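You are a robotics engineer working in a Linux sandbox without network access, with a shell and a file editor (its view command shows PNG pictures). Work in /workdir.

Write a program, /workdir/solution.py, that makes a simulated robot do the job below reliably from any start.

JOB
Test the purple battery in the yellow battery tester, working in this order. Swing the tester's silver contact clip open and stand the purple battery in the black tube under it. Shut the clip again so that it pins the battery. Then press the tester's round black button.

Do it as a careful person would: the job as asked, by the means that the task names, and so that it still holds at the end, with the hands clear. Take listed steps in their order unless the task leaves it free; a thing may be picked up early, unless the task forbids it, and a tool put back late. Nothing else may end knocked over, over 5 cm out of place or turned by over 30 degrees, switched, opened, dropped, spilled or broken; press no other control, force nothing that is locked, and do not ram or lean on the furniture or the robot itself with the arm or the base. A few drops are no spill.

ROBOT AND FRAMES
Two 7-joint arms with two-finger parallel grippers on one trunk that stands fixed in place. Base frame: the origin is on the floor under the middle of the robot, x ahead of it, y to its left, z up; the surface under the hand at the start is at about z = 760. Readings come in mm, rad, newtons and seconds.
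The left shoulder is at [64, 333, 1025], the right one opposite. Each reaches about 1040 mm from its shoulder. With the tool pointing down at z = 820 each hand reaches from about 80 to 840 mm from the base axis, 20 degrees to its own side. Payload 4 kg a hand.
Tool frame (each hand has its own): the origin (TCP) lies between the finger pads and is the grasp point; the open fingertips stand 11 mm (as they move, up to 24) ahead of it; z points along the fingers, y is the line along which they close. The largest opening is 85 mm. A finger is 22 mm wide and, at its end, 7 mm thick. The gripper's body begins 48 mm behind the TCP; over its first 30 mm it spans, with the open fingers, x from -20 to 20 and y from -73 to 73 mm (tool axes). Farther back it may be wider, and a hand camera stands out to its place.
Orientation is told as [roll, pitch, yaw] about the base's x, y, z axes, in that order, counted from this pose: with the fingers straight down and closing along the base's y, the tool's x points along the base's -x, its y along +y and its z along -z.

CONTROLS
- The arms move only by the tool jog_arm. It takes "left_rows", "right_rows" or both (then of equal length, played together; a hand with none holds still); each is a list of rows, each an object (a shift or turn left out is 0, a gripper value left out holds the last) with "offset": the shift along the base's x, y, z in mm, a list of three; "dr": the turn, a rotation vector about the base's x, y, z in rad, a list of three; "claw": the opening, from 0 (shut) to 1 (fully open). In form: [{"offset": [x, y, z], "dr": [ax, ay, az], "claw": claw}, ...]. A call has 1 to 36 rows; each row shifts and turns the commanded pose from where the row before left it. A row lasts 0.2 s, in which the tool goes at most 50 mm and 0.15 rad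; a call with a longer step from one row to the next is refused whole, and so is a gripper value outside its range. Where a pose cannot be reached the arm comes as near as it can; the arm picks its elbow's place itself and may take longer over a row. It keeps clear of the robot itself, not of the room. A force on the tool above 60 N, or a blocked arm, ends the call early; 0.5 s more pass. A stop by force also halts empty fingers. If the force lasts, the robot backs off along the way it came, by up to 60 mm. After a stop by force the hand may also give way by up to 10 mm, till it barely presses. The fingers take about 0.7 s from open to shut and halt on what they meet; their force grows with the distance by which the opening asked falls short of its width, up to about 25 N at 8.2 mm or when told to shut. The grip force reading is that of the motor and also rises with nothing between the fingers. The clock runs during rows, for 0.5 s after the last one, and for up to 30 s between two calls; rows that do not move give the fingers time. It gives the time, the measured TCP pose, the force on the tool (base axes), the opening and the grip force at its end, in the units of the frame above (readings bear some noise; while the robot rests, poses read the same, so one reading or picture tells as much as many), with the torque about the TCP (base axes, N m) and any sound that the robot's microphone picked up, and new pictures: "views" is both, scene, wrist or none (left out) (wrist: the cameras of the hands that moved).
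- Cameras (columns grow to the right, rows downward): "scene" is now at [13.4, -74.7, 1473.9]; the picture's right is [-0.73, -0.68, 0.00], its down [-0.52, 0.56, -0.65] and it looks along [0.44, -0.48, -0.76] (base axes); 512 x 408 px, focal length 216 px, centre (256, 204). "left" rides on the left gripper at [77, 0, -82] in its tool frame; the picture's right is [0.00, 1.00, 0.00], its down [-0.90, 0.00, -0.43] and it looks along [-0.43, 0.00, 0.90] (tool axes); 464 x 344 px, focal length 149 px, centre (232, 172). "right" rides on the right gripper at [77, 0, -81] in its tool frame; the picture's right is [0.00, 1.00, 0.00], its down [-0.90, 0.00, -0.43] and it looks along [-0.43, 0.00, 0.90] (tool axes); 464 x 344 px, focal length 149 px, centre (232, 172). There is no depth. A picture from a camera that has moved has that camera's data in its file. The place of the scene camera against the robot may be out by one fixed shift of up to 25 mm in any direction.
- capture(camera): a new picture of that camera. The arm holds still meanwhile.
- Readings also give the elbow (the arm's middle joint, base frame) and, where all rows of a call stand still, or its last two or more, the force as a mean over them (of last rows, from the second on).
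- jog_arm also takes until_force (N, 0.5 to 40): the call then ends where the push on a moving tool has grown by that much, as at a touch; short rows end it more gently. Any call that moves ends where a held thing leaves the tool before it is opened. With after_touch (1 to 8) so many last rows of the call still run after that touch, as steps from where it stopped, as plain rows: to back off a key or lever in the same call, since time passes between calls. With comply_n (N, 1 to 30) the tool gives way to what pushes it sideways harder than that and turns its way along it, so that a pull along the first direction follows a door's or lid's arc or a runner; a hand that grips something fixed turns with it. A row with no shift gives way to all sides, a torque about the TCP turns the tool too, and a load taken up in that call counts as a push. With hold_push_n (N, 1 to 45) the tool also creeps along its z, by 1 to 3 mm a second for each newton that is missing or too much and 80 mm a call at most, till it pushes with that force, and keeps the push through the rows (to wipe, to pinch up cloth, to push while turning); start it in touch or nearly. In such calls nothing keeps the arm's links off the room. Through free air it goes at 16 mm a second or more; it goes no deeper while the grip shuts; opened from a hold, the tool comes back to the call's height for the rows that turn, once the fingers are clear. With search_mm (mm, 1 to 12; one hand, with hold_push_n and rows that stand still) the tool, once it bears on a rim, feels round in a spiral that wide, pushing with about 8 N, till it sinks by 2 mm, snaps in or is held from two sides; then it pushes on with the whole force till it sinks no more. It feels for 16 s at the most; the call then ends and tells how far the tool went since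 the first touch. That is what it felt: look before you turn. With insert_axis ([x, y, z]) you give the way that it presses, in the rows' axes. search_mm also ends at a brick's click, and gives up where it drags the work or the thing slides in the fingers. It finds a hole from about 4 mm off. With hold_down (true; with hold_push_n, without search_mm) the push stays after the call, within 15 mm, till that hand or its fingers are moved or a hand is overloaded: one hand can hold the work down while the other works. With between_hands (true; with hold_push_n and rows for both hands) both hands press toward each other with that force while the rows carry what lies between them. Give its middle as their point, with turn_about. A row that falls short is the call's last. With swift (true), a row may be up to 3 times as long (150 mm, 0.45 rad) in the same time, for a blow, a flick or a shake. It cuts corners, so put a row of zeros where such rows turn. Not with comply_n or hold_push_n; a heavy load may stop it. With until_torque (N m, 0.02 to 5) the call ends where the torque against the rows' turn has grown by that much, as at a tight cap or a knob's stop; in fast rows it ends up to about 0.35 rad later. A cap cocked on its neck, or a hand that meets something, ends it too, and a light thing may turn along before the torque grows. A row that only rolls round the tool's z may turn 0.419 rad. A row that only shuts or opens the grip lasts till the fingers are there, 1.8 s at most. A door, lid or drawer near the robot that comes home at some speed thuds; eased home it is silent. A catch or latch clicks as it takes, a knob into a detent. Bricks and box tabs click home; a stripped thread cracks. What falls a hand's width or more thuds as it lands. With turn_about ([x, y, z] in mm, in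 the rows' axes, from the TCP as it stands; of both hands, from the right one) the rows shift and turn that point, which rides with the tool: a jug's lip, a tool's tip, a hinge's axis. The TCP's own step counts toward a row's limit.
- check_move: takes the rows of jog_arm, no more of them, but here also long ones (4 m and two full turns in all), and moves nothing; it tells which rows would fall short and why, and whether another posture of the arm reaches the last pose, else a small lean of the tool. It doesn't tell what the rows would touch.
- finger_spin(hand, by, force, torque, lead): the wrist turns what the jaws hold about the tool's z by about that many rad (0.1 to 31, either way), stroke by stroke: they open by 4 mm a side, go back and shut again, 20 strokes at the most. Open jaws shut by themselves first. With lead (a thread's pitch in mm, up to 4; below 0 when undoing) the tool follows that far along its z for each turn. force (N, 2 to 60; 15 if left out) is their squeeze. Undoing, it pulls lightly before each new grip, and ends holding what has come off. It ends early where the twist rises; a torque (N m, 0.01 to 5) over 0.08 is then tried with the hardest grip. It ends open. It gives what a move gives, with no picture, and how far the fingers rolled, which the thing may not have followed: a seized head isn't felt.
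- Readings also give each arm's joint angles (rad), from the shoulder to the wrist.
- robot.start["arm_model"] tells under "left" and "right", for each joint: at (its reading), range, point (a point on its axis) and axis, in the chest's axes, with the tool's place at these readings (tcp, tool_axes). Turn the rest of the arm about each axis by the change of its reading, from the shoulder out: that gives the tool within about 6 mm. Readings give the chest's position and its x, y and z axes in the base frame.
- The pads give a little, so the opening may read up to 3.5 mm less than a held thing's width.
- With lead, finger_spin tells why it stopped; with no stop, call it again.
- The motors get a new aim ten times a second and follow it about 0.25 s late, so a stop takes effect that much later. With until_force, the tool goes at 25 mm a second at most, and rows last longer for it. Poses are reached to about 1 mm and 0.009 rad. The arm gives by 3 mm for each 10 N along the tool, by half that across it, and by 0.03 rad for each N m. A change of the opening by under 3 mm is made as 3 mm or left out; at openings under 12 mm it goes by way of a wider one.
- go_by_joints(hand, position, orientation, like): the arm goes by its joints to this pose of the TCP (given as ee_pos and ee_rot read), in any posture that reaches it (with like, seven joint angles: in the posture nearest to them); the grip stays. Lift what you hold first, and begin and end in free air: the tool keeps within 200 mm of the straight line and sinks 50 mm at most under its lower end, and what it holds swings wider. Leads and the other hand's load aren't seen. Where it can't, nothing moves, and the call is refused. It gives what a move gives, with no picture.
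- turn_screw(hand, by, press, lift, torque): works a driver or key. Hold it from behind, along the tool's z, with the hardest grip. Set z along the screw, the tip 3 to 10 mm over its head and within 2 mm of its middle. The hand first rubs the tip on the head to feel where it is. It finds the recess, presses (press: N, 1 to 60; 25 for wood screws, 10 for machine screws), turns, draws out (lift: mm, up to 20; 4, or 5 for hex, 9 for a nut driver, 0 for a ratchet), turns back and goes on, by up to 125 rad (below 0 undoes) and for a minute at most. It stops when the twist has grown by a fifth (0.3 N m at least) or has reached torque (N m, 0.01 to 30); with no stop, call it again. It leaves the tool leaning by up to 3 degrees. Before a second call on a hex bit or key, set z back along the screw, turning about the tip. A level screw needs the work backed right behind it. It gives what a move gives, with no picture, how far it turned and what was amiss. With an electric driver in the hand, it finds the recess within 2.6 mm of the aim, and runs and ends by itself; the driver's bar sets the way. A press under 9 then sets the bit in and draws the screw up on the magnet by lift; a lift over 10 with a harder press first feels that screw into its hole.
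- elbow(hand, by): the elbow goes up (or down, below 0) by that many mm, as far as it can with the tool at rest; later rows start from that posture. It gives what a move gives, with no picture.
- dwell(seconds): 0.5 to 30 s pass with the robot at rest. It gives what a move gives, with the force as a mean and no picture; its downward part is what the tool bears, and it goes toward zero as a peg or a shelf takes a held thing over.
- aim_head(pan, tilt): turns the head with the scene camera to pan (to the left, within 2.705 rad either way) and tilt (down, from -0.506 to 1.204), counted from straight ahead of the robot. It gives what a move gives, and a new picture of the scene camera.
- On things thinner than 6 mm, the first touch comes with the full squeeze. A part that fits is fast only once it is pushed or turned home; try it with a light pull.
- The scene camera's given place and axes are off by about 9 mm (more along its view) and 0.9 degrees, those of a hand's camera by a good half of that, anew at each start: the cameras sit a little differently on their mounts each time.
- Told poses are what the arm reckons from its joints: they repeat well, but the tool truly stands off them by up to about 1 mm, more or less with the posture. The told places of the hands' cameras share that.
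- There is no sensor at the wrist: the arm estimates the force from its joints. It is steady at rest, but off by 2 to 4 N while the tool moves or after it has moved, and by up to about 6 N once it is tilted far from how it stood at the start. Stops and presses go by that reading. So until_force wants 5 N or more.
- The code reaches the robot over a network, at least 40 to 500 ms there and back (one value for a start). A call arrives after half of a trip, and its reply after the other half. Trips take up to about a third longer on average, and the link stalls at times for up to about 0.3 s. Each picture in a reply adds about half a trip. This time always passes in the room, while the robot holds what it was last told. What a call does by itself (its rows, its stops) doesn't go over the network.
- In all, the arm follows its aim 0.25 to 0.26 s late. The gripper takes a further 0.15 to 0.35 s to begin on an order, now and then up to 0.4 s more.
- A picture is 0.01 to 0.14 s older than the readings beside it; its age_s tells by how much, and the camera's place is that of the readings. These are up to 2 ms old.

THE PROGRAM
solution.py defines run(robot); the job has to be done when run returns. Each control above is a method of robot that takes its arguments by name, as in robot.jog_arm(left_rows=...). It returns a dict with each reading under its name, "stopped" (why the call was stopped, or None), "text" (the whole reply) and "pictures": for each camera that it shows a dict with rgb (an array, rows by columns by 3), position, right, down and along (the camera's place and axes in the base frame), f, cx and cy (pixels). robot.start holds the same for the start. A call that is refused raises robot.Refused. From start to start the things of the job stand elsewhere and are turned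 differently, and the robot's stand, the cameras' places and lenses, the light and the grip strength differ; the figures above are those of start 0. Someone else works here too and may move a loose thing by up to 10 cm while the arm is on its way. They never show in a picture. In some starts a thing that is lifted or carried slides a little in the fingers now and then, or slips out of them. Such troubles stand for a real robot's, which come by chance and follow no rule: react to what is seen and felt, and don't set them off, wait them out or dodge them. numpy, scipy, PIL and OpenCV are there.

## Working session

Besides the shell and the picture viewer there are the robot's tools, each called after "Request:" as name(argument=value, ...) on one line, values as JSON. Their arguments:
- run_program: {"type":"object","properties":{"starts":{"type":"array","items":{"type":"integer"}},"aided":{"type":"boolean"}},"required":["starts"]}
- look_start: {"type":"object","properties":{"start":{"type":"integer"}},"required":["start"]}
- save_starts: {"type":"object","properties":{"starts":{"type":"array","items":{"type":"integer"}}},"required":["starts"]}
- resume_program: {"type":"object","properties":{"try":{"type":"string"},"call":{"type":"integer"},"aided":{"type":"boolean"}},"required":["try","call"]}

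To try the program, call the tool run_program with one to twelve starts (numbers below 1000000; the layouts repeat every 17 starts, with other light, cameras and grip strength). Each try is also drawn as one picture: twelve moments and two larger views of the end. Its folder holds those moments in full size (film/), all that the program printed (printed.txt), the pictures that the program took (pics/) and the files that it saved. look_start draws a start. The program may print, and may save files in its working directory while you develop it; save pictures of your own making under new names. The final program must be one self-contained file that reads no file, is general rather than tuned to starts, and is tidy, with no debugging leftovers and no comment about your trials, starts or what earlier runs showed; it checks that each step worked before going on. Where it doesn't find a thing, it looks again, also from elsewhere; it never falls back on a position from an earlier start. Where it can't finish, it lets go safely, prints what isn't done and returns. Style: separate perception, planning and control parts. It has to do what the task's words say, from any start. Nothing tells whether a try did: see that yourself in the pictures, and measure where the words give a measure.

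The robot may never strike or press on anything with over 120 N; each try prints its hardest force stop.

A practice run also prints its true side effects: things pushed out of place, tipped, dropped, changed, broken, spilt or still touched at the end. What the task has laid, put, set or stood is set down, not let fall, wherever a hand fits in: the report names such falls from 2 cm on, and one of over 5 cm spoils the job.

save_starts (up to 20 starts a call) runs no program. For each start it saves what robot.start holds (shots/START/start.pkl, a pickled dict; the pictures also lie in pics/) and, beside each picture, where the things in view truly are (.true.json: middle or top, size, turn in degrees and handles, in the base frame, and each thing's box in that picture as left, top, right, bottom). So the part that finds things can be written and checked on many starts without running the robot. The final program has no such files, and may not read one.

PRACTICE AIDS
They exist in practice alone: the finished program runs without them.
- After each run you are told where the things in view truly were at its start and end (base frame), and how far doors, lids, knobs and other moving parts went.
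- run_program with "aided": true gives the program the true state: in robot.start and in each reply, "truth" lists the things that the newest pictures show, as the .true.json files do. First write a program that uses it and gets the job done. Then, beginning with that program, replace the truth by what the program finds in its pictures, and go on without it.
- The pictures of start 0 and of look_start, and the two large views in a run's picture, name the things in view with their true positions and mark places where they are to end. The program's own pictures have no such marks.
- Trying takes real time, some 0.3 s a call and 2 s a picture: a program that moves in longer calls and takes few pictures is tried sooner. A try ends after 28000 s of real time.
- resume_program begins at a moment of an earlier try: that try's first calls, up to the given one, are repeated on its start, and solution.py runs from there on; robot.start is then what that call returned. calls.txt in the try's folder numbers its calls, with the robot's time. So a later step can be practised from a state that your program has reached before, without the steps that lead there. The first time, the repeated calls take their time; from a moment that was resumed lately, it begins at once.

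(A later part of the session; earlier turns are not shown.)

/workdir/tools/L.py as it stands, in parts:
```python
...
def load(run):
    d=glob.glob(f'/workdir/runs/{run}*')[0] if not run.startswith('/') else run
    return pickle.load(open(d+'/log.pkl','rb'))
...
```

Request:
run_program(starts=[3000,3001,3002,3003,3004,3005,3006,3007,3008,3009,3010,3011])

```text
start 3000: the program ran to its end; ended at 131 s after 97 calls; force stops 0; side effects: none; picture: runs/022_start3000/film.png
truly, at the start (base frame, mm): tester contact clip middle [453.0, -523.0, 840.0], turned to -0.0 degrees (shut 0.0, open 100.0); rechargeable battery middle [494.0, -386.0, 785.0], turned -151.0 degrees; tester well top [454.0, -522.0, 790.0], turned -45.0 degrees; test button middle [488.0, -566.0, 791.0], slid to -0.0 (shut 0.0, open 2.0); rechargeable battery middle [283.0, -566.0, 785.0], turned -45.0 degrees; battery tester middle [467.0, -552.0, 799.0], turned -45.0 degrees; stapler arm middle [242.0, -778.0, 801.0], turned to -0.0 degrees (shut 0.0, open 9.0); play button middle [548.0, -760.0, 803.0], slid to -0.0 (shut 0.0, open 2.0); erase button middle [521.0, -787.0, 803.0], slid to -0.0 (shut 0.0, open 2.0); stapler middle [240.0, -778.0, 776.0], turned -25.0 degrees; answering machine middle [580.0, -764.0, 781.0], turned -135.0 degrees; blunt pencil middle [654.0, -443.0, 764.0], turned -135.0 degrees; blunt pencil middle [667.0, -456.0, 764.0], turned -135.0 degrees
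truly, at the end (base frame, mm): tester contact clip middle [453.0, -522.0, 841.0], turned to 3.8 degrees (shut 0.0, open 100.0); rechargeable battery middle [454.0, -521.0, 815.0], turned -160.0 degrees; tester well top [454.0, -521.0, 790.0], turned -44.0 degrees; test button middle [489.0, -564.0, 791.0], slid to -0.0 (shut 0.0, open 2.0); battery tester middle [467.0, -550.0, 799.0], turned -44.0 degrees; rechargeable battery middle [283.0, -566.0, 785.0], turned -45.0 degrees; play button middle [548.0, -760.0, 803.0], slid to -0.0 (shut 0.0, open 2.0); erase button middle [521.0, -787.0, 803.0], slid to -0.0 (shut 0.0, open 2.0); answering machine middle [580.0, -764.0, 781.0], turned -135.0 degrees; blunt pencil middle [654.0, -443.0, 764.0], turned -135.0 degrees; blunt pencil middle [667.0, -456.0, 764.0], turned -135.0 degrees; blunt pencil middle [680.0, -469.0, 764.0], turned -135.0 degrees; blunt pencil middle [692.0, -482.0, 764.0], turned -135.0 degrees; coins drawer middle [681.0, -892.0, 1099.0], slid to 0.0 (shut 0.0, open 125.0); fuses drawer middle [775.0, -798.0, 1099.0], slid to 0.0 (shut 0.0, open 125.0); buttons drawer middle [587.0, -986.0, 1099.0], slid to 0.0 (shut 0.0, open 125.0)
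truly, parts that move: tester contact clip turns from 0 (shut) to 100 (open) degrees: -0 at the start, -0 to 100 on the way, 3.8 at the end; test button slides from 0 (shut) to 2 (open) mm: -0 at the start, -0 to 1.7 on the way, -0 at the end; stapler arm turns from 0 (shut) to 9 (open) degrees: -0 at the start, -0 to -0 on the way, -0 at the end; play button slides from 0 (shut) to 2 (open) mm: -0 at the start, -0 to -0 on the way, -0 at the end; erase button slides from 0 (shut) to 2 (open) mm: -0 at the start, -0 to -0 on the way, -0 at the end; shavings drawer slides from 0 (shut) to 50 (open) mm: 0 at the start, 0 to 0 on the way, 0 at the end; coins drawer slides from 0 (shut) to 125 (open) mm: 0 at the start, 0 to 0 on the way, 0 at the end; fuses drawer slides from 0 (shut) to 125 (open) mm: 0 at the start, 0 to 0 on the way, 0 at the end
Next: open the clip.
Next: stand the battery in the tube.
Next: shut the clip.
Next: press the button.
Done: the battery is pinned and tested.

start 3001: the program ran to its end; ended at 140 s after 97 calls; force stops 0; side effects: none; picture: runs/022_start3001/film.png
truly, at the start (base frame, mm): tester contact clip middle [514.0, -584.0, 840.0], turned to -0.0 degrees (shut 0.0, open 100.0); rechargeable battery middle [474.0, -424.0, 785.0], turned -87.0 degrees; tester well top [515.0, -583.0, 790.0], turned -45.0 degrees; test button middle [549.0, -626.0, 791.0], slid to -0.0 (shut 0.0, open 2.0); battery tester middle [528.0, -612.0, 799.0], turned -45.0 degrees; rechargeable battery middle [344.0, -626.0, 785.0], turned -45.0 degrees; blunt pencil middle [654.0, -443.0, 764.0], turned -135.0 degrees; blunt pencil middle [667.0, -456.0, 764.0], turned -135.0 degrees; blunt pencil middle [680.0,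 -469.0, 764.0], turned -135.0 degrees; blunt pencil middle [692.0, -482.0, 764.0], turned -135.0 degrees; play button middle [548.0, -760.0, 803.0], slid to -0.0 (shut 0.0, open 2.0); erase button middle [521.0, -787.0, 803.0], slid to -0.0 (shut 0.0, open 2.0); answering machine middle [580.0, -764.0, 781.0], turned -135.0 degrees; stapler arm middle [242.0, -778.0, 801.0], turned to -0.0 degrees (shut 0.0, open 9.0); electric pencil sharpener middle [849.0, -495.0, 810.0], turned -135.0 degrees; shavings drawer middle [830.0, -476.0, 776.0], slid to 0.0 (shut 0.0, open 50.0)
truly, at the end (base frame, mm): tester contact clip middle [512.0, -584.0, 841.0], turned to 3.8 degrees (shut 0.0, open 100.0); rechargeable battery middle [513.0, -583.0, 815.0], turned -86.0 degrees; tester well top [513.0, -583.0, 790.0], turned -44.0 degrees; test button middle [548.0, -627.0, 791.0], slid to -0.0 (shut 0.0, open 2.0); battery tester middle [526.0, -613.0, 799.0], turned -44.0 degrees; play button middle [548.0, -760.0, 803.0], slid to -0.0 (shut 0.0, open 2.0); erase button middle [521.0, -787.0, 803.0], slid to -0.0 (shut 0.0, open 2.0); rechargeable battery middle [344.0, -626.0, 785.0], turned -45.0 degrees; answering machine middle [580.0, -764.0, 781.0], turned -135.0 degrees; coins drawer middle [681.0, -892.0, 1099.0], slid to 0.0 (shut 0.0, open 125.0); fuses drawer middle [775.0, -798.0, 1099.0], slid to 0.0 (shut 0.0, open 125.0); blunt pencil middle [667.0, -456.0, 764.0], turned -135.0 degrees; blunt pencil middle [680.0, -469.0, 764.0], turned -135.0 degrees; blunt pencil middle [654.0, -443.0, 764.0], turned -135.0 degrees; blunt pencil middle [692.0, -482.0, 764.0], turned -135.0 degrees; buttons drawer middle [587.0, -986.0, 1099.0], slid to 0.0 (shut 0.0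, open 125.0)
truly, parts that move: tester contact clip turns from 0 (shut) to 100 (open) degrees: -0 at the start, -0 to 100 on the way, 3.8 at the end; test button slides from 0 (shut) to 2 (open) mm: -0 at the start, -0 to 2.5 on the way, -0 at the end; play button slides from 0 (shut) to 2 (open) mm: -0 at the start, -0 to -0 on the way, -0 at the end; erase button slides from 0 (shut) to 2 (open) mm: -0 at the start, -0 to -0 on the way, -0 at the end; stapler arm turns from 0 (shut) to 9 (open) degrees: -0 at the start, -0 to -0 on the way, -0 at the end; shavings drawer slides from 0 (shut) to 50 (open) mm: 0 at the start, 0 to 0 on the way, 0 at the end; coins drawer slides from 0 (shut) to 125 (open) mm: 0 at the start, 0 to 0 on the way, 0 at the end; keys drawer slides from 0 (shut) to 125 (open) mm: 0 at the start, 0 to 0 on the way, 0 at the end
Next: open the clip.
Next: stand the battery in the tube.
Next: shut the clip.
Next: press the button.
Done: the battery is pinned and tested.

start 3002: the program ran to its end; ended at 174 s after 97 calls; force stops 0; side effects: none; picture: runs/022_start3002/film.png
truly, at the start (base frame, mm): tester contact clip middle [422.0, -492.0, 840.0], turned to -0.0 degrees (shut 0.0, open 100.0); rechargeable battery middle [351.0, -459.0, 785.0], turned -67.0 degrees; tester well top [423.0, -491.0, 790.0], turned -45.0 degrees; test button middle [457.0, -535.0, 791.0], slid to -0.0 (shut 0.0, open 2.0); rechargeable battery middle [252.0, -535.0, 785.0], turned -45.0 degrees; battery tester middle [436.0, -520.0, 799.0], turned -45.0 degrees; stapler arm middle [242.0, -778.0, 801.0], turned to -0.0 degrees (shut 0.0, open 9.0); play button middle [548.0, -760.0, 803.0], slid to -0.0 (shut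 0.0, open 2.0); erase button middle [521.0, -787.0, 803.0], slid to -0.0 (shut 0.0, open 2.0); stapler middle [240.0, -778.0, 776.0], turned -25.0 degrees
truly, at the end (base frame, mm): tester contact clip middle [423.0, -493.0, 841.0], turned to 3.9 degrees (shut 0.0, open 100.0); rechargeable battery middle [424.0, -492.0, 815.0], turned -47.0 degrees; tester well top [424.0, -492.0, 790.0], turned -44.0 degrees; test button middle [458.0, -535.0, 791.0], slid to -0.0 (shut 0.0, open 2.0); battery tester middle [437.0, -522.0, 799.0], turned -44.0 degrees; rechargeable battery middle [252.0, -535.0, 785.0], turned -45.0 degrees; play button middle [548.0, -760.0, 803.0], slid to -0.0 (shut 0.0, open 2.0); erase button middle [521.0, -787.0, 803.0], slid to -0.0 (shut 0.0, open 2.0); blunt pencil middle [654.0, -443.0, 764.0], turned -135.0 degrees; answering machine middle [580.0, -764.0, 781.0], turned -135.0 degrees; blunt pencil middle [667.0, -456.0, 764.0], turned -135.0 degrees; blunt pencil middle [680.0, -469.0, 764.0], turned -135.0 degrees; blunt pencil middle [692.0, -482.0, 764.0], turned -135.0 degrees; coins drawer middle [681.0, -892.0, 1099.0], slid to 0.0 (shut 0.0, open 125.0)
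truly, parts that move: tester contact clip turns from 0 (shut) to 100 (open) degrees: -0 at the start, -0 to 100 on the way, 3.9 at the end; test button slides from 0 (shut) to 2 (open) mm: -0 at the start, -0 to 2.5 on the way, -0 at the end; stapler arm turns from 0 (shut) to 9 (open) degrees: -0 at the start, -0 to -0 on the way, -0 at the end; play button slides from 0 (shut) to 2 (open) mm: -0 at the start, -0 to -0 on the way, -0 at the end; erase button slides from 0 (shut) to 2 (open) mm: -0 at the start, -0 to -0 on the way, -0 at the end; shavings drawer slides from 0 (shut) to 50 (open) mm: 0 at the start, 0 to 0 on the way, 0 at the end; fuses drawer slides from 0 (shut) to 125 (open) mm: 0 at the start, 0 to 0 on the way, 0 at the end; coins drawer slides from 0 (shut) to 125 (open) mm: 0 at the start, 0 to 0 on the way, 0 at the end
Next: open the clip.
Next: stand the battery in the tube.
Next: shut the clip.
Next: press the button.
Done: the battery is pinned and tested.

start 3003: the program ran to its end; ended at 125 s after 97 calls; force stops 0; side effects: none; picture: runs/022_start3003/film.png
truly, at the start (base frame, mm): tester contact clip middle [483.0, -479.0, 840.0], turned to -0.0 degrees (shut 0.0, open 100.0); rechargeable battery middle [406.0, -356.0, 785.0], turned -165.0 degrees; tester well top [484.0, -478.0, 790.0], turned -45.0 degrees; test button middle [518.0, -522.0, 791.0], slid to -0.0 (shut 0.0, open 2.0); battery tester middle [497.0, -508.0, 799.0], turned -45.0 degrees; rechargeable battery middle [313.0, -522.0, 785.0], turned -45.0 degrees; blunt pencil middle [619.0, -408.0, 764.0], turned -135.0 degrees; blunt pencil middle [632.0, -420.0, 764.0], turned -135.0 degrees; blunt pencil middle [644.0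, -433.0, 764.0], turned -135.0 degrees; play button middle [513.0, -725.0, 803.0], slid to -0.0 (shut 0.0, open 2.0); blunt pencil middle [657.0, -446.0, 764.0], turned -135.0 degrees; erase button middle [486.0, -751.0, 803.0], slid to -0.0 (shut 0.0, open 2.0); answering machine middle [545.0, -728.0, 781.0], turned -135.0 degrees; rechargeable battery middle [732.0, -244.0, 785.0], turned -45.0 degrees; rechargeable battery middle [764.0, -212.0, 785.0], turned -45.0 degrees; fuses drawer middle [740.0, -763.0, 1099.0], slid to 0.0 (shut 0.0, open 125.0)
truly, at the end (base frame, mm): tester contact clip middle [483.0, -478.0, 841.0], turned to 3.8 degrees (shut 0.0, open 100.0); rechargeable battery middle [483.0, -477.0, 815.0], turned -164.0 degrees; tester well top [484.0, -477.0, 790.0], turned -45.0 degrees; test button middle [518.0, -521.0, 791.0], slid to -0.0 (shut 0.0, open 2.0); battery tester middle [496.0, -507.0, 799.0], turned -45.0 degrees; rechargeable battery middle [313.0, -522.0, 785.0], turned -45.0 degrees; play button middle [513.0, -725.0, 803.0], slid to -0.0 (shut 0.0, open 2.0); blunt pencil middle [619.0, -408.0, 764.0], turned -135.0 degrees; blunt pencil middle [632.0, -420.0, 764.0], turned -135.0 degrees; answering machine middle [545.0, -728.0, 781.0], turned -135.0 degrees; blunt pencil middle [644.0, -433.0, 764.0], turned -135.0 degrees; blunt pencil middle [657.0, -446.0, 764.0], turned -135.0 degrees; rechargeable battery middle [732.0, -244.0, 785.0], turned -45.0 degrees; rechargeable battery middle [764.0, -212.0, 785.0], turned -45.0 degrees; fuses drawer middle [740.0, -763.0, 1099.0], slid to 0.0 (shut 0.0, open 125.0); coins drawer middle [646.0, -857.0, 1099.0], slid to 0.0 (shut 0.0, open 125.0)
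truly, parts that move: tester contact clip turns from 0 (shut) to 100 (open) degrees: -0 at the start, -0 to 100 on the way, 3.8 at the end; test button slides from 0 (shut) to 2 (open) mm: -0 at the start, -0 to 2.5 on the way, -0 at the end; play button slides from 0 (shut) to 2 (open) mm: -0 at the start, -0 to -0 on the way, -0 at the end; erase button slides from 0 (shut) to 2 (open) mm: -0 at the start, -0 to -0 on the way, -0 at the end; fuses drawer slides from 0 (shut) to 125 (open) mm: 0 at the start, 0 to 0 on the way, 0 at the end; stapler arm turns from 0 (shut) to 9 (open) degrees: -0 at the start, -0 to -0 on the way, -0 at the end; shavings drawer slides from 0 (shut) to 50 (open) mm: 0 at the start, 0 to 0 on the way, 0 at the end; keys drawer slides from 0 (shut) to 125 (open) mm: 0 at the start, 0 to 0 on the way, 0 at the end
Next: open the clip.
Next: stand the battery in the tube.
Next: shut the clip.
Next: press the button.
Done: the battery is pinned and tested.

start 3004: the program ran to its end; ended at 130 s after 97 calls; force stops 0; side effects: none; picture: runs/022_start3004/film.png
truly, at the start (base frame, mm): tester contact clip middle [475.0, -545.0, 840.0], turned to -0.0 degrees (shut 0.0, open 100.0); rechargeable battery middle [552.0, -324.0, 785.0], turned 79.0 degrees; tester well top [476.0, -544.0, 790.0], turned -45.0 degrees; test button middle [510.0, -587.0, 791.0], slid to -0.0 (shut 0.0, open 2.0); battery tester middle [489.0, -573.0, 799.0], turned -45.0 degrees; play button middle [513.0, -725.0, 803.0], slid to -0.0 (shut 0.0, open 2.0); erase button middle [486.0, -751.0, 803.0], slid to -0.0 (shut 0.0, open 2.0); answering machine middle [545.0, -728.0, 781.0], turned -135.0 degrees; rechargeable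 battery middle [305.0, -587.0, 785.0], turned -45.0 degrees; fuses drawer middle [740.0, -763.0, 1099.0], slid to 0.0 (shut 0.0, open 125.0); coins drawer middle [646.0, -857.0, 1099.0], slid to 0.0 (shut 0.0, open 125.0); blunt pencil middle [632.0, -420.0, 764.0], turned -135.0 degrees; blunt pencil middle [644.0, -433.0, 764.0], turned -135.0 degrees; blunt pencil middle [619.0, -408.0, 764.0], turned -135.0 degrees; blunt pencil middle [657.0, -446.0, 764.0], turned -135.0 degrees; keys drawer middle [834.0, -669.0, 1099.0], slid to 0.0 (shut 0.0, open 125.0)
truly, at the end (base frame, mm): tester contact clip middle [475.0, -543.0, 841.0], turned to 3.9 degrees (shut 0.0, open 100.0); rechargeable battery middle [476.0, -542.0, 815.0], turned 78.0 degrees; tester well top [476.0, -542.0, 790.0], turned -45.0 degrees; test button middle [510.0, -586.0, 791.0], slid to -0.0 (shut 0.0, open 2.0); battery tester middle [489.0, -572.0, 799.0], turned -45.0 degrees; play button middle [513.0, -725.0, 803.0], slid to -0.0 (shut 0.0, open 2.0); erase button middle [486.0, -751.0, 803.0], slid to -0.0 (shut 0.0, open 2.0); rechargeable battery middle [305.0, -587.0, 785.0], turned -45.0 degrees; answering machine middle [545.0, -728.0, 781.0], turned -135.0 degrees; coins drawer middle [646.0, -857.0, 1099.0], slid to 0.0 (shut 0.0, open 125.0); fuses drawer middle [740.0, -763.0, 1099.0], slid to 0.0 (shut 0.0, open 125.0); blunt pencil middle [632.0, -420.0, 764.0], turned -135.0 degrees; blunt pencil middle [619.0, -408.0, 764.0], turned -135.0 degrees; blunt pencil middle [644.0, -433.0, 764.0], turned -135.0 degrees; blunt pencil middle [657.0, -446.0, 764.0], turned -135.0 degrees; buttons drawer middle [552.0, -951.0, 1099.0], slid to 0.0 (shut 0.0, open 125.0)
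truly, parts that move: tester contact clip turns from 0 (shut) to 100 (open) degrees: -0 at the start, -0 to 100 on the way, 3.9 at the end; test button slides from 0 (shut) to 2 (open) mm: -0 at the start, -0 to 2.5 on the way, -0 at the end; play button slides from 0 (shut) to 2 (open) mm: -0 at the start, -0 to -0 on the way, -0 at the end; erase button slides from 0 (shut) to 2 (open) mm: -0 at the start, -0 to -0 on the way, -0 at the end; fuses drawer slides from 0 (shut) to 125 (open) mm: 0 at the start, 0 to 0 on the way, 0 at the end; coins drawer slides from 0 (shut) to 125 (open) mm: 0 at the start, 0 to 0 on the way, 0 at the end; keys drawer slides from 0 (shut) to 125 (open) mm: 0 at the start, 0 to 0 on the way, 0 at the end; stapler arm turns from 0 (shut) to 9 (open) degrees: -0 at the start, -0 to -0 on the way, -0 at the end
Next: open the clip.
Next: stand the battery in the tube.
Next: shut the clip.
Next: press the button.
Done: the battery is pinned and tested.

start 3005: the program ran to its end; ended at 176 s after 97 calls; force stops 0; side effects: none; picture: runs/022_start3005/film.png
truly, at the start (base frame, mm): tester contact clip middle [339.0, -623.0, 840.0], turned to -0.0 degrees (shut 0.0, open 100.0); rechargeable battery middle [509.0, -389.0, 785.0], turned -136.0 degrees; tester well top [340.0, -622.0, 790.0], turned -45.0 degrees; test button middle [374.0, -666.0, 791.0], slid to -0.0 (shut 0.0, open 2.0); battery tester middle [352.0, -652.0, 799.0], turned -45.0 degrees; blunt pencil middle [584.0, -443.0, 764.0], turned -135.0 degrees; blunt pencil middle [596.0, -456.0, 764.0], turned -135.0 degrees; blunt pencil middle [609.0, -469.0, 764.0], turned -135.0 degrees; rechargeable battery middle [169.0, -666.0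, 785.0], turned -45.0 degrees; blunt pencil middle [622.0, -481.0, 764.0], turned -135.0 degrees; play button middle [478.0, -760.0, 803.0], slid to -0.0 (shut 0.0, open 2.0); erase button middle [451.0, -787.0, 803.0], slid to -0.0 (shut 0.0, open 2.0); answering machine middle [509.0, -763.0, 781.0], turned -135.0 degrees; stapler arm middle [171.0, -778.0, 801.0], turned to -0.0 degrees (shut 0.0, open 9.0)
truly, at the end (base frame, mm): tester contact clip middle [339.0, -625.0, 841.0], turned to 3.8 degrees (shut 0.0, open 100.0); rechargeable battery middle [340.0, -624.0, 815.0], turned -135.0 degrees; tester well top [340.0, -624.0, 790.0], turned -43.0 degrees; test button middle [375.0, -666.0, 791.0], slid to -0.0 (shut 0.0, open 2.0); battery tester middle [354.0, -653.0, 799.0], turned -43.0 degrees; erase button middle [451.0, -787.0, 803.0], slid to -0.0 (shut 0.0, open 2.0); play button middle [478.0, -760.0, 803.0], slid to -0.0 (shut 0.0, open 2.0); rechargeable battery middle [169.0, -666.0, 785.0], turned -45.0 degrees; answering machine middle [509.0, -763.0, 781.0], turned -135.0 degrees; coins drawer middle [611.0, -892.0, 1099.0], slid to 0.0 (shut 0.0, open 125.0); buttons drawer middle [517.0, -986.0, 1099.0], slid to 0.0 (shut 0.0, open 125.0); desk calendar middle [446.0, -983.0, 825.0], turned -145.0 degrees; fuses drawer middle [705.0, -798.0, 1099.0], slid to 0.0 (shut 0.0, open 125.0); blunt pencil middle [584.0, -443.0, 764.0], turned -135.0 degrees; blunt pencil middle [596.0, -456.0, 764.0], turned -135.0 degrees; blunt pencil middle [609.0, -469.0, 764.0], turned -135.0 degrees
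truly, parts that move: tester contact clip turns from 0 (shut) to 100 (open) degrees: -0 at the start, -0 to 100 on the way, 3.8 at the end; test button slides from 0 (shut) to 2 (open) mm: -0 at the start, -0 to 2.5 on the way, -0 at the end; play button slides from 0 (shut) to 2 (open) mm: -0 at the start, -0 to -0 on the way, -0 at the end; erase button slides from 0 (shut) to 2 (open) mm: -0 at the start, -0 to -0 on the way, -0 at the end; stapler arm turns from 0 (shut) to 9 (open) degrees: -0 at the start, -0 to -0 on the way, -0 at the end; coins drawer slides from 0 (shut) to 125 (open) mm: 0 at the start, 0 to 0 on the way, 0 at the end; buttons drawer slides from 0 (shut) to 125 (open) mm: 0 at the start, 0 to 0 on the way, 0 at the end; fuses drawer slides from 0 (shut) to 125 (open) mm: 0 at the start, 0 to 0 on the way, 0 at the end
Next: open the clip.
Next: stand the battery in the tube.
Next: shut the clip.
Next: press the button.
Done: the battery is pinned and tested.

start 3006: the program ran to its end; ended at 160 s after 97 calls; force stops 0; side effects: none; picture: runs/022_start3006/film.png
truly, at the start (base frame, mm): tester contact clip middle [438.0, -507.0, 840.0], turned to -0.0 degrees (shut 0.0, open 100.0); rechargeable battery middle [340.0, -475.0, 785.0], turned 7.0 degrees; tester well top [439.0, -506.0, 790.0], turned -45.0 degrees; test button middle [473.0, -550.0, 791.0], slid to -0.0 (shut 0.0, open 2.0); battery tester middle [451.0, -536.0, 799.0], turned -45.0 degrees; rechargeable battery middle [268.0, -550.0, 785.0], turned -45.0 degrees; play button middle [548.0, -760.0, 803.0], slid to -0.0 (shut 0.0, open 2.0); erase button middle [521.0, -787.0, 803.0], slid to -0.0 (shut 0.0, open 2.0); stapler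 arm middle [242.0, -778.0, 801.0], turned to -0.0 degrees (shut 0.0, open 9.0); stapler middle [241.0, -778.0, 776.0], turned -25.0 degrees; answering machine middle [580.0, -763.0, 781.0], turned -135.0 degrees; blunt pencil middle [654.0, -443.0, 764.0], turned -135.0 degrees; blunt pencil middle [667.0, -456.0, 764.0], turned -135.0 degrees; blunt pencil middle [680.0, -469.0, 764.0], turned -135.0 degrees; blunt pencil middle [692.0, -481.0, 764.0], turned -135.0 degrees; coins drawer middle [681.0, -892.0, 1099.0], slid to 0.0 (shut 0.0, open 125.0)
truly, at the end (base frame, mm): tester contact clip middle [438.0, -508.0, 841.0], turned to 3.8 degrees (shut 0.0, open 100.0); rechargeable battery middle [439.0, -507.0, 815.0], turned 6.0 degrees; tester well top [439.0, -507.0, 790.0], turned -45.0 degrees; test button middle [473.0, -551.0, 791.0], slid to -0.0 (shut 0.0, open 2.0); battery tester middle [452.0, -537.0, 799.0], turned -45.0 degrees; rechargeable battery middle [268.0, -550.0, 785.0], turned -45.0 degrees; play button middle [548.0, -760.0, 803.0], slid to -0.0 (shut 0.0, open 2.0); erase button middle [521.0, -787.0, 803.0], slid to -0.0 (shut 0.0, open 2.0); answering machine middle [580.0, -763.0, 781.0], turned -135.0 degrees; blunt pencil middle [654.0, -443.0, 764.0], turned -135.0 degrees; stapler arm middle [242.0, -778.0, 801.0], turned to -0.0 degrees (shut 0.0, open 9.0); blunt pencil middle [667.0, -456.0, 764.0], turned -135.0 degrees; blunt pencil middle [680.0, -469.0, 764.0], turned -135.0 degrees; blunt pencil middle [692.0, -481.0, 764.0], turned -135.0 degrees; stapler middle [241.0, -778.0, 776.0], turned -25.0 degrees; coins drawer middle [681.0, -892.0, 1099.0], slid to 0.0 (shut 0.0, open 125.0)
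truly, parts that move: tester contact clip turns from 0 (shut) to 100 (open) degrees: -0 at the start, -0 to 100 on the way, 3.8 at the end; test button slides from 0 (shut) to 2 (open) mm: -0 at the start, -0 to 2.5 on the way, -0 at the end; play button slides from 0 (shut) to 2 (open) mm: -0 at the start, -0 to -0 on the way, -0 at the end; erase button slides from 0 (shut) to 2 (open) mm: -0 at the start, -0 to -0 on the way, -0 at the end; stapler arm turns from 0 (shut) to 9 (open) degrees: -0 at the start, -0 to -0 on the way, -0 at the end; coins drawer slides from 0 (shut) to 125 (open) mm: 0 at the start, 0 to 0 on the way, 0 at the end; shavings drawer slides from 0 (shut) to 50 (open) mm: 0 at the start, 0 to 0 on the way, 0 at the end; fuses drawer slides from 0 (shut) to 125 (open) mm: 0 at the start, 0 to 0 on the way, 0 at the end
Next: open the clip.
Next: stand the battery in the tube.
Next: shut the clip.
Next: press the button.
Done: the battery is pinned and tested.

start 3007: the program ran to its end; ended at 140 s after 97 calls; force stops 0; side effects: none; picture: runs/022_start3007/film.png
truly, at the start (base frame, mm): tester contact clip middle [387.0, -528.0, 840.0], turned to -0.0 degrees (shut 0.0, open 100.0); rechargeable battery middle [481.0, -352.0, 785.0], turned -92.0 degrees; tester well top [388.0, -527.0, 790.0], turned -45.0 degrees; test button middle [422.0, -571.0, 791.0], slid to -0.0 (shut 0.0, open 2.0); battery tester middle [401.0, -556.0, 799.0], turned -45.0 degrees; blunt pencil middle [619.0, -479.0, 764.0], turned -135.0 degrees; blunt pencil middle [631.0, -491.0, 764.0], turned -135.0 degrees; blunt pencil middle [644.0, -504.0, 764.0], turned -135.0 degrees; blunt pencil middle [657.0, -517.0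, 764.0], turned -135.0 degrees; play button middle [513.0, -795.0, 803.0], slid to -0.0 (shut 0.0, open 2.0); erase button middle [486.0, -822.0, 803.0], slid to -0.0 (shut 0.0, open 2.0); rechargeable battery middle [217.0, -571.0, 785.0], turned -45.0 degrees; answering machine middle [544.0, -799.0, 781.0], turned -135.0 degrees; fuses drawer middle [740.0, -834.0, 1099.0], slid to 0.0 (shut 0.0, open 125.0); electric pencil sharpener middle [813.0, -530.0, 810.0], turned -135.0 degrees; shavings drawer middle [794.0, -512.0, 776.0], slid to 0.0 (shut 0.0, open 50.0)
truly, at the end (base frame, mm): tester contact clip middle [387.0, -528.0, 841.0], turned to 3.8 degrees (shut 0.0, open 100.0); rechargeable battery middle [388.0, -528.0, 815.0], turned -91.0 degrees; tester well top [388.0, -527.0, 790.0], turned -43.0 degrees; test button middle [424.0, -569.0, 791.0], slid to -0.0 (shut 0.0, open 2.0); battery tester middle [402.0, -556.0, 799.0], turned -43.0 degrees; rechargeable battery middle [217.0, -571.0, 785.0], turned -45.0 degrees; play button middle [513.0, -795.0, 803.0], slid to -0.0 (shut 0.0, open 2.0); erase button middle [486.0, -822.0, 803.0], slid to -0.0 (shut 0.0, open 2.0); blunt pencil middle [619.0, -479.0, 764.0], turned -135.0 degrees; answering machine middle [544.0, -799.0, 781.0], turned -135.0 degrees; blunt pencil middle [631.0, -491.0, 764.0], turned -135.0 degrees; blunt pencil middle [644.0, -504.0, 764.0], turned -135.0 degrees; blunt pencil middle [657.0, -517.0, 764.0], turned -135.0 degrees; coins drawer middle [646.0, -928.0, 1099.0], slid to 0.0 (shut 0.0, open 125.0)
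truly, parts that move: tester contact clip turns from 0 (shut) to 100 (open) degrees: -0 at the start, -0 to 100 on the way, 3.8 at the end; test button slides from 0 (shut) to 2 (open) mm: -0 at the start, -0 to 2.5 on the way, -0 at the end; play button slides from 0 (shut) to 2 (open) mm: -0 at the start, -0 to -0 on the way, -0 at the end; erase button slides from 0 (shut) to 2 (open) mm: -0 at the start, -0 to -0 on the way, -0 at the end; fuses drawer slides from 0 (shut) to 125 (open) mm: 0 at the start, 0 to 0 on the way, 0 at the end; shavings drawer slides from 0 (shut) to 50 (open) mm: 0 at the start, 0 to 0 on the way, 0 at the end; stapler arm turns from 0 (shut) to 9 (open) degrees: -0 at the start, -0 to -0 on the way, -0 at the end; coins drawer slides from 0 (shut) to 125 (open) mm: 0 at the start, 0 to 0 on the way, 0 at the end
Next: open the clip.
Next: stand the battery in the tube.
Next: shut the clip.
Next: press the button.
Done: the battery is pinned and tested.

start 3008: the program ran to its end; ended at 160 s after 97 calls; force stops 0; side effects: none; picture: runs/022_start3008/film.png
truly, at the start (base frame, mm): tester contact clip middle [448.0, -584.0, 840.0], turned to -0.0 degrees (shut 0.0, open 100.0); rechargeable battery middle [378.0, -419.0, 785.0], turned -49.0 degrees; tester well top [449.0, -583.0, 790.0], turned -45.0 degrees; test button middle [483.0, -627.0, 791.0], slid to -0.0 (shut 0.0, open 2.0); battery tester middle [462.0, -613.0, 799.0], turned -45.0 degrees; rechargeable battery middle [278.0, -627.0, 785.0], turned -45.0 degrees; blunt pencil middle [654.0, -443.0, 764.0], turned -135.0 degrees; blunt pencil middle [667.0, -456.0, 764.0], turned -135.0 degrees; blunt pencil middle [680.0,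 -469.0, 764.0], turned -135.0 degrees; blunt pencil middle [692.0, -482.0, 764.0], turned -135.0 degrees; play button middle [548.0, -760.0, 803.0], slid to -0.0 (shut 0.0, open 2.0); erase button middle [521.0, -787.0, 803.0], slid to -0.0 (shut 0.0, open 2.0)
truly, at the end (base frame, mm): tester contact clip middle [448.0, -584.0, 841.0], turned to 3.8 degrees (shut 0.0, open 100.0); rechargeable battery middle [450.0, -581.0, 815.0], turned -53.0 degrees; tester well top [449.0, -582.0, 790.0], turned -44.0 degrees; test button middle [484.0, -626.0, 791.0], slid to -0.0 (shut 0.0, open 2.0); battery tester middle [462.0, -612.0, 799.0], turned -44.0 degrees; play button middle [548.0, -760.0, 803.0], slid to -0.0 (shut 0.0, open 2.0); erase button middle [521.0, -787.0, 803.0], slid to -0.0 (shut 0.0, open 2.0); rechargeable battery middle [278.0, -627.0, 785.0], turned -45.0 degrees; answering machine middle [580.0, -764.0, 781.0], turned -135.0 degrees; coins drawer middle [681.0, -892.0, 1099.0], slid to 0.0 (shut 0.0, open 125.0); blunt pencil middle [654.0, -443.0, 764.0], turned -135.0 degrees; blunt pencil middle [667.0, -456.0, 764.0], turned -135.0 degrees; fuses drawer middle [775.0, -798.0, 1099.0], slid to 0.0 (shut 0.0, open 125.0); blunt pencil middle [680.0, -469.0, 764.0], turned -135.0 degrees; blunt pencil middle [692.0, -482.0, 764.0], turned -135.0 degrees; buttons drawer middle [587.0, -986.0, 1099.0], slid to 0.0 (shut 0.0, open 125.0)
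truly, parts that move: tester contact clip turns from 0 (shut) to 100 (open) degrees: -0 at the start, -0 to 100 on the way, 3.8 at the end; test button slides from 0 (shut) to 2 (open) mm: -0 at the start, -0 to 2.5 on the way, -0 at the end; play button slides from 0 (shut) to 2 (open) mm: -0 at the start, -0 to -0 on the way, -0 at the end; erase button slides from 0 (shut) to 2 (open) mm: -0 at the start, -0 to -0 on the way, -0 at the end; stapler arm turns from 0 (shut) to 9 (open) degrees: -0 at the start, -0 to -0 on the way, -0 at the end; coins drawer slides from 0 (shut) to 125 (open) mm: 0 at the start, 0 to 0 on the way, 0 at the end; shavings drawer slides from 0 (shut) to 50 (open) mm: 0 at the start, 0 to 0 on the way, 0 at the end; fuses drawer slides from 0 (shut) to 125 (open) mm: 0 at the start, 0 to 0 on the way, 0 at the end
Next: open the clip.
Next: stand the battery in the tube.
Next: shut the clip.
Next: press the button.
Done: the battery is pinned and tested.

start 3009: the program ran to its end; ended at 147 s after 97 calls; force stops 0; side effects: none; picture: runs/022_start3009/film.png
truly, at the start (base frame, mm): tester contact clip middle [414.0, -484.0, 840.0], turned to -0.0 degrees (shut 0.0, open 100.0); rechargeable battery middle [496.0, -304.0, 785.0], turned 16.0 degrees; tester well top [415.0, -483.0, 790.0], turned -45.0 degrees; test button middle [449.0, -527.0, 791.0], slid to -0.0 (shut 0.0, open 2.0); battery tester middle [428.0, -513.0, 799.0], turned -45.0 degrees; rechargeable battery middle [244.0, -527.0, 785.0], turned -45.0 degrees; play button middle [548.0, -760.0, 803.0], slid to -0.0 (shut 0.0, open 2.0); erase button middle [521.0, -787.0, 803.0], slid to -0.0 (shut 0.0, open 2.0); answering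 machine middle [580.0, -764.0, 781.0], turned -135.0 degrees; fuses drawer middle [775.0, -798.0, 1099.0], slid to 0.0 (shut 0.0, open 125.0); coins drawer middle [681.0, -892.0, 1099.0], slid to 0.0 (shut 0.0, open 125.0); blunt pencil middle [654.0, -443.0, 764.0], turned -135.0 degrees; blunt pencil middle [667.0, -456.0, 764.0], turned -135.0 degrees; stapler arm middle [242.0, -778.0, 801.0], turned to -0.0 degrees (shut 0.0, open 9.0); blunt pencil middle [680.0, -469.0, 764.0], turned -135.0 degrees; blunt pencil middle [692.0, -482.0, 764.0], turned -135.0 degrees
truly, at the end (base frame, mm): tester contact clip middle [414.0, -485.0, 841.0], turned to 3.8 degrees (shut 0.0, open 100.0); rechargeable battery middle [415.0, -484.0, 815.0], turned 16.0 degrees; tester well top [415.0, -484.0, 790.0], turned -43.0 degrees; test button middle [450.0, -527.0, 791.0], slid to -0.0 (shut 0.0, open 2.0); battery tester middle [428.0, -513.0, 799.0], turned -43.0 degrees; rechargeable battery middle [244.0, -527.0, 785.0], turned -45.0 degrees; play button middle [548.0, -760.0, 803.0], slid to -0.0 (shut 0.0, open 2.0); erase button middle [521.0, -787.0, 803.0], slid to -0.0 (shut 0.0, open 2.0); stapler arm middle [242.0, -778.0, 801.0], turned to -0.0 degrees (shut 0.0, open 9.0); blunt pencil middle [654.0, -443.0, 764.0], turned -135.0 degrees; answering machine middle [580.0, -764.0, 781.0], turned -135.0 degrees; blunt pencil middle [667.0, -456.0, 764.0], turned -135.0 degrees; blunt pencil middle [680.0, -469.0, 764.0], turned -135.0 degrees; stapler middle [240.0, -778.0, 776.0], turned -25.0 degrees; blunt pencil middle [692.0, -482.0, 764.0], turned -135.0 degrees
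truly, parts that move: tester contact clip turns from 0 (shut) to 100 (open) degrees: -0 at the start, -0 to 100 on the way, 3.8 at the end; test button slides from 0 (shut) to 2 (open) mm: -0 at the start, -0 to 2.5 on the way, -0 at the end; play button slides from 0 (shut) to 2 (open) mm: -0 at the start, -0 to -0 on the way, -0 at the end; erase button slides from 0 (shut) to 2 (open) mm: -0 at the start, -0 to -0 on the way, -0 at the end; fuses drawer slides from 0 (shut) to 125 (open) mm: 0 at the start, 0 to 0 on the way, 0 at the end; coins drawer slides from 0 (shut) to 125 (open) mm: 0 at the start, 0 to 0 on the way, 0 at the end; stapler arm turns from 0 (shut) to 9 (open) degrees: -0 at the start, -0 to -0 on the way, -0 at the end; shavings drawer slides from 0 (shut) to 50 (open) mm: 0 at the start, 0 to 0 on the way, 0 at the end
Next: open the clip.
Next: stand the battery in the tube.
Next: shut the clip.
Next: press the button.
Done: the battery is pinned and tested.

start 3010: the program ran to its end; ended at 145 s after 105 calls; force stops 0; side effects: none; picture: runs/022_start3010/film.png
truly, at the start (base frame, mm): tester contact clip middle [448.0, -584.0, 840.0], turned to -0.0 degrees (shut 0.0, open 100.0); rechargeable battery middle [415.0, -394.0, 785.0], turned -111.0 degrees; tester well top [449.0, -583.0, 790.0], turned -45.0 degrees; test button middle [483.0, -627.0, 791.0], slid to -0.0 (shut 0.0, open 2.0); battery tester middle [462.0, -613.0, 799.0], turned -45.0 degrees; play button middle [548.0, -760.0, 803.0], slid to -0.0 (shut 0.0, open 2.0); rechargeable battery middle [278.0, -627.0, 785.0], turned -45.0 degrees; erase button middle [521.0, -787.0, 803.0], slid to -0.0 (shut 0.0, open 2.0); answering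 machine middle [580.0, -763.0, 781.0], turned -135.0 degrees; blunt pencil middle [654.0, -443.0, 764.0], turned -135.0 degrees; blunt pencil middle [667.0, -456.0, 764.0], turned -135.0 degrees; blunt pencil middle [680.0, -469.0, 764.0], turned -135.0 degrees; blunt pencil middle [692.0, -481.0, 764.0], turned -135.0 degrees; stapler arm middle [242.0, -778.0, 801.0], turned to -0.0 degrees (shut 0.0, open 9.0); stapler middle [241.0, -778.0, 776.0], turned -25.0 degrees; coins drawer middle [681.0, -892.0, 1099.0], slid to 0.0 (shut 0.0, open 125.0)
truly, at the end (base frame, mm): tester contact clip middle [448.0, -586.0, 841.0], turned to 3.8 degrees (shut 0.0, open 100.0); rechargeable battery middle [449.0, -585.0, 815.0], turned -110.0 degrees; tester well top [449.0, -585.0, 790.0], turned -45.0 degrees; test button middle [483.0, -629.0, 791.0], slid to -0.0 (shut 0.0, open 2.0); battery tester middle [462.0, -615.0, 799.0], turned -45.0 degrees; play button middle [548.0, -760.0, 803.0], slid to -0.0 (shut 0.0, open 2.0); erase button middle [521.0, -787.0, 803.0], slid to -0.0 (shut 0.0, open 2.0); rechargeable battery middle [278.0, -627.0, 785.0], turned -45.0 degrees; answering machine middle [580.0, -763.0, 781.0], turned -135.0 degrees; stapler middle [241.0, -778.0, 776.0], turned -25.0 degrees; coins drawer middle [681.0, -892.0, 1099.0], slid to 0.0 (shut 0.0, open 125.0); fuses drawer middle [775.0, -798.0, 1099.0], slid to 0.0 (shut 0.0, open 125.0); blunt pencil middle [654.0, -443.0, 764.0], turned -135.0 degrees; blunt pencil middle [667.0, -456.0, 764.0], turned -135.0 degrees; buttons drawer middle [587.0, -986.0, 1099.0], slid to 0.0 (shut 0.0, open 125.0); blunt pencil middle [680.0, -469.0, 764.0], turned -135.0 degrees
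truly, parts that move: tester contact clip turns from 0 (shut) to 100 (open) degrees: -0 at the start, -0 to 100 on the way, 3.8 at the end; test button slides from 0 (shut) to 2 (open) mm: -0 at the start, -0 to 2.5 on the way, -0 at the end; play button slides from 0 (shut) to 2 (open) mm: -0 at the start, -0 to -0 on the way, -0 at the end; erase button slides from 0 (shut) to 2 (open) mm: -0 at the start, -0 to -0 on the way, -0 at the end; stapler arm turns from 0 (shut) to 9 (open) degrees: -0 at the start, -0 to -0 on the way, -0 at the end; coins drawer slides from 0 (shut) to 125 (open) mm: 0 at the start, 0 to 0 on the way, 0 at the end; buttons drawer slides from 0 (shut) to 125 (open) mm: 0 at the start, 0 to 0 on the way, 0 at the end; fuses drawer slides from 0 (shut) to 125 (open) mm: 0 at the start, 0 to 0 on the way, 0 at the end
Next: open the clip.
Next: stand the battery in the tube.
Next: shut the clip.
Next: press the button.
Done: the battery is pinned and tested.

start 3011: the program ran to its end; ended at 146 s after 97 calls; force stops 0; side effects: none; picture: runs/022_start3011/film.png
truly, at the start (base frame, mm): tester contact clip middle [487.0, -475.0, 840.0], turned to -0.0 degrees (shut 0.0, open 100.0); rechargeable battery middle [535.0, -325.0, 785.0], turned 63.0 degrees; tester well top [488.0, -474.0, 790.0], turned -45.0 degrees; test button middle [522.0, -517.0, 791.0], slid to -0.0 (shut 0.0, open 2.0); battery tester middle [501.0, -503.0, 799.0], turned -45.0 degrees; rechargeable battery middle [317.0, -517.0, 785.0], turned -45.0 degrees; blunt pencil middle [619.0, -408.0, 764.0], turned -135.0 degrees; blunt pencil middle [632.0, -420.0, 764.0], turned -135.0 degrees; blunt pencil middle [644.0, -433.0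, 764.0], turned -135.0 degrees; blunt pencil middle [657.0, -446.0, 764.0], turned -135.0 degrees; rechargeable battery middle [764.0, -212.0, 785.0], turned -45.0 degrees; rechargeable battery middle [732.0, -244.0, 785.0], turned -45.0 degrees; play button middle [513.0, -725.0, 803.0], slid to -0.0 (shut 0.0, open 2.0); erase button middle [486.0, -751.0, 803.0], slid to -0.0 (shut 0.0, open 2.0)
truly, at the end (base frame, mm): tester contact clip middle [487.0, -473.0, 841.0], turned to 3.8 degrees (shut 0.0, open 100.0); rechargeable battery middle [488.0, -472.0, 815.0], turned 64.0 degrees; tester well top [488.0, -472.0, 790.0], turned -45.0 degrees; test button middle [521.0, -516.0, 791.0], slid to -0.0 (shut 0.0, open 2.0); battery tester middle [500.0, -502.0, 799.0], turned -45.0 degrees; rechargeable battery middle [317.0, -517.0, 785.0], turned -45.0 degrees; play button middle [513.0, -725.0, 803.0], slid to -0.0 (shut 0.0, open 2.0); blunt pencil middle [619.0, -408.0, 764.0], turned -135.0 degrees; blunt pencil middle [632.0, -420.0, 764.0], turned -135.0 degrees; blunt pencil middle [644.0, -433.0, 764.0], turned -135.0 degrees; blunt pencil middle [657.0, -446.0, 764.0], turned -135.0 degrees; answering machine middle [545.0, -728.0, 781.0], turned -135.0 degrees; fuses drawer middle [740.0, -763.0, 1099.0], slid to 0.0 (shut 0.0, open 125.0); coins drawer middle [646.0, -857.0, 1099.0], slid to 0.0 (shut 0.0, open 125.0); keys drawer middle [834.0, -669.0, 1099.0], slid to 0.0 (shut 0.0, open 125.0); electric pencil sharpener middle [813.0, -459.0, 810.0], turned -135.0 degrees
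truly, parts that move: tester contact clip turns from 0 (shut) to 100 (open) degrees: -0 at the start, -0 to 100 on the way, 3.8 at the end; test button slides from 0 (shut) to 2 (open) mm: -0 at the start, -0 to 2.5 on the way, -0 at the end; play button slides from 0 (shut) to 2 (open) mm: -0 at the start, -0 to -0 on the way, -0 at the end; erase button slides from 0 (shut) to 2 (open) mm: -0 at the start, -0 to -0 on the way, -0 at the end; shavings drawer slides from 0 (shut) to 50 (open) mm: 0 at the start, 0 to 0 on the way, 0 at the end; stapler arm turns from 0 (shut) to 9 (open) degrees: -0 at the start, -0 to -0 on the way, -0 at the end; keys drawer slides from 0 (shut) to 125 (open) mm: 0 at the start, 0 to 0 on the way, 0 at the end; right contact clip turns from 0 (shut) to 100 (open) degrees: 100 at the start, 100 to 100 on the way, 100 at the end
Next: open the clip.
Next: stand the battery in the tube.
Next: shut the clip.
Next: press the button.
Done: the battery is pinned and tested.
```

```bash
cd /workdir && export OMP_NUM_THREADS=1 OPENBLAS_NUM_THREADS=1 && python - <<'EOF'
import sys;sys.path.insert(0,'/workdir/tools')
from L import *
for d in sorted(glob.glob('/workdir/runs/022*')+glob.glob('/workdir/runs/018*')):
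    L,C=load(d)
    for i,c in enumerate(C):
        if c['tag'].startswith('press_button/push'):
            print(d[-9:],'z %.1f'%(c['right_ee_pos'][2]-L[-1]['desk']-34-24),'F',np.round(c['right_ft_force'],1),'F0',np.round(C[i-1]['right_ft_force'],1),c['opts'],c['stopped'][:60] if c['stopped'] else None,'click' in c['text'],'dt %.1f'%(c['clock']-C[i-1]['clock']))
L,C=load('022_start3010')
for i,c in enumerate(C):
    if 'insert' in c['tag']: print(i,c['tag'][-30:],np.round(c['right_ee_pos'],1),np.round(c['right_ft_force'],1),c['right_width'],c['stopped'])
for e in L:
    if 'line_up' in e['tag']: print(e['calls'],np.round(e['grip'][0],1),np.round(e['tester'][0],1))
EOF
```

```text
_start108 z -3.3 F [-6.   3.4 21.8] F0 [ 1.   0.4 -0.7] {'until_force': 30} None True dt 4.3
_start109 z -2.7 F [-1.4 -0.5  5. ] F0 [-0.8 -0.4  0.7] {'until_force': 30} stopped in row 16 (right hand): the force on the tool change True dt 4.6
_start110 z -2.6 F [-0.6 -0.1  4.5] F0 [0.1 0.4 0.7] {'until_force': 30} stopped in row 16 (right hand): the force on the tool change True dt 5.0
_start111 z -3.6 F [-7.1  5.6 22. ] F0 [-1.6  0.2 -0.7] {'until_force': 30} None True dt 4.1
_start112 z -3.4 F [-6.5  3.8 30.2] F0 [-0.1 -0.3  2.8] {'until_force': 30} None True dt 4.6
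_start113 z -3.7 F [-7.7  0.1 23.2] F0 [-2.4  0.5  0.5] {'until_force': 30} None True dt 4.0
_start114 z -3.7 F [-6.5  4.2 26. ] F0 [ 0.  -0.8 -0.2] {'until_force': 30} None True dt 4.3
_start115 z -2.5 F [-3.9  5.9 25.8] F0 [-0.4 -1.  -1.2] {'until_force': 30} None True dt 4.0
_start116 z -3.2 F [-6.1  2.7 27.8] F0 [0.7 0.7 0.3] {'until_force': 30} None True dt 4.1
_start117 z -2.9 F [-0.7  1.9  4.1] F0 [0.2 1.4 1. ] {'until_force': 30} stopped in row 16 (right hand): the force on the tool change True dt 4.4
_start118 z -3.2 F [-7.   4.3 26.4] F0 [ 0.2 -1.3  0.6] {'until_force': 30} None True dt 4.1
_start119 z -2.1 F [ 1.7 -1.6  5. ] F0 [ 2.5 -1.   1.2] {'until_force': 30} stopped in row 17 (right hand): the force on the tool change True dt 4.8
start3000 z -1.6 F [0.1 1.  2.5] F0 [ 1.6 -0.6 -0.3] {'until_force': 30} stopped in row 16 (right hand): the force on the tool change True dt 4.1
start3001 z -3.5 F [-7.6  2.  25. ] F0 [-2.9 -1.5 -1.1] {'until_force': 30} None True dt 4.4
start3002 z -2.5 F [-1.9  1.8  5.5] F0 [-0.4 -1.   2. ] {'until_force': 30} stopped in row 16 (right hand): the force on the tool change True dt 5.1
start3003 z -3.3 F [-6.9  1.9 28.1] F0 [ 0.6 -0.6  0.9] {'until_force': 30} None True dt 4.2
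start3004 z -3.7 F [-9.7  4.7 29.4] F0 [-2.2 -0.3  2.9] {'until_force': 30} None True dt 3.9
start3005 z -3.4 F [-5.7  6.5 28.4] F0 [-0.4  0.2  0.8] {'until_force': 30} None True dt 4.8
start3006 z -2.6 F [-6.2  3.1 30.3] F0 [ 0.4 -0.8  3.4] {'until_force': 30} None True dt 4.6
start3007 z -3.2 F [0.  0.2 2.8] F0 [ 0.8 -0.1  0.2] {'until_force': 30} stopped in row 16 (right hand): the force on the tool change True dt 4.3
start3008 z -3.2 F [-7.7  5.6 27.1] F0 [-1.2  0.4  1.2] {'until_force': 30} None True dt 4.7
start3009 z -3.4 F [-8.   3.2 28.3] F0 [-3.3 -1.6  0.5] {'until_force': 30} None True dt 4.4
start3010 z -3.2 F [-6.7  4.2 24.3] F0 [ 0.1 -2.   0.2] {'until_force': 30} None True dt 4.1
start3011 z -3.1 F [-7.7  3.3 27.1] F0 [-1.2 -0.5  1.5] {'until_force': 30} None True dt 4.3
25 ert_battery/travel/travel/move [ 447.9 -584.4  935.5] [ 0.  -1.  -2.2] 14.1 None
26 battery/<genexpr>/line_up/move [ 447.4 -585.8  882.9] [-0.6 -1.6  0. ] 14.1 None
27 battery/<genexpr>/line_up/move [ 448.  -585.5  872.4] [-0.4 -2.2 -0.2] 14.1 None
28 battery/<genexpr>/line_up/move [ 448.3 -584.5  875.8] [ 0.3 -1.8 -1. ] 14.1 None
29 ad_battery/insert_battery/push [ 448.4 -584.1  843.5] [ 1.9 -1.3 -0.4] 14.1 None
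30 ad_battery/insert_battery/move [ 448.3 -584.5  888.9] [ 0.5 -2.1 -1. ] 14.1 None
31 battery/<genexpr>/line_up/move [ 446.3 -585.5  883.2] [-2.  -2.2 -1.4] 14.1 None
32 battery/<genexpr>/line_up/move [ 446.6 -585.3  872.2] [ 0.4 -2.   1.1] 14.1 None
33 battery/<genexpr>/line_up/move [ 446.7 -584.9  869.9] [-0.2 -1.2 -1.4] 14.1 None
34 ad_battery/insert_battery/push [ 447.2 -584.8  843.5] [ 0.6 -1.2 -0.2] 14.1 stopped in row 16 (right hand): the force on the tool changed by as much as was asked; the commanded pose now lies on the row's line, as far along as the tool got
35 ert_battery/let_go/set_opening [ 447.2 -584.8  843.5] [ 1.  -1.3 -0.6] 29.4 None
36 nsert_battery/let_go/rise/rise [ 446.9 -584.9  936.1] [-1.2 -1.4 -0.1] 29.4 None
26 [-1.1  0.  53.3] [ 460.9 -613.2  760.4]
27 [-0.6 -0.  53.7] [ 461.1 -613.8  760.4]
28 [-0.5 -0.  53.3] [ 461.2 -613.3  760.4]
31 [-2.2  0.  58.6] [ 461.2 -613.3  760.4]
32 [-0.6 -0.  53.8] [ 460.8 -613.6  760.4]
33 [-0.7 -0.  52.7] [ 460.9 -613.4  760.4]
```

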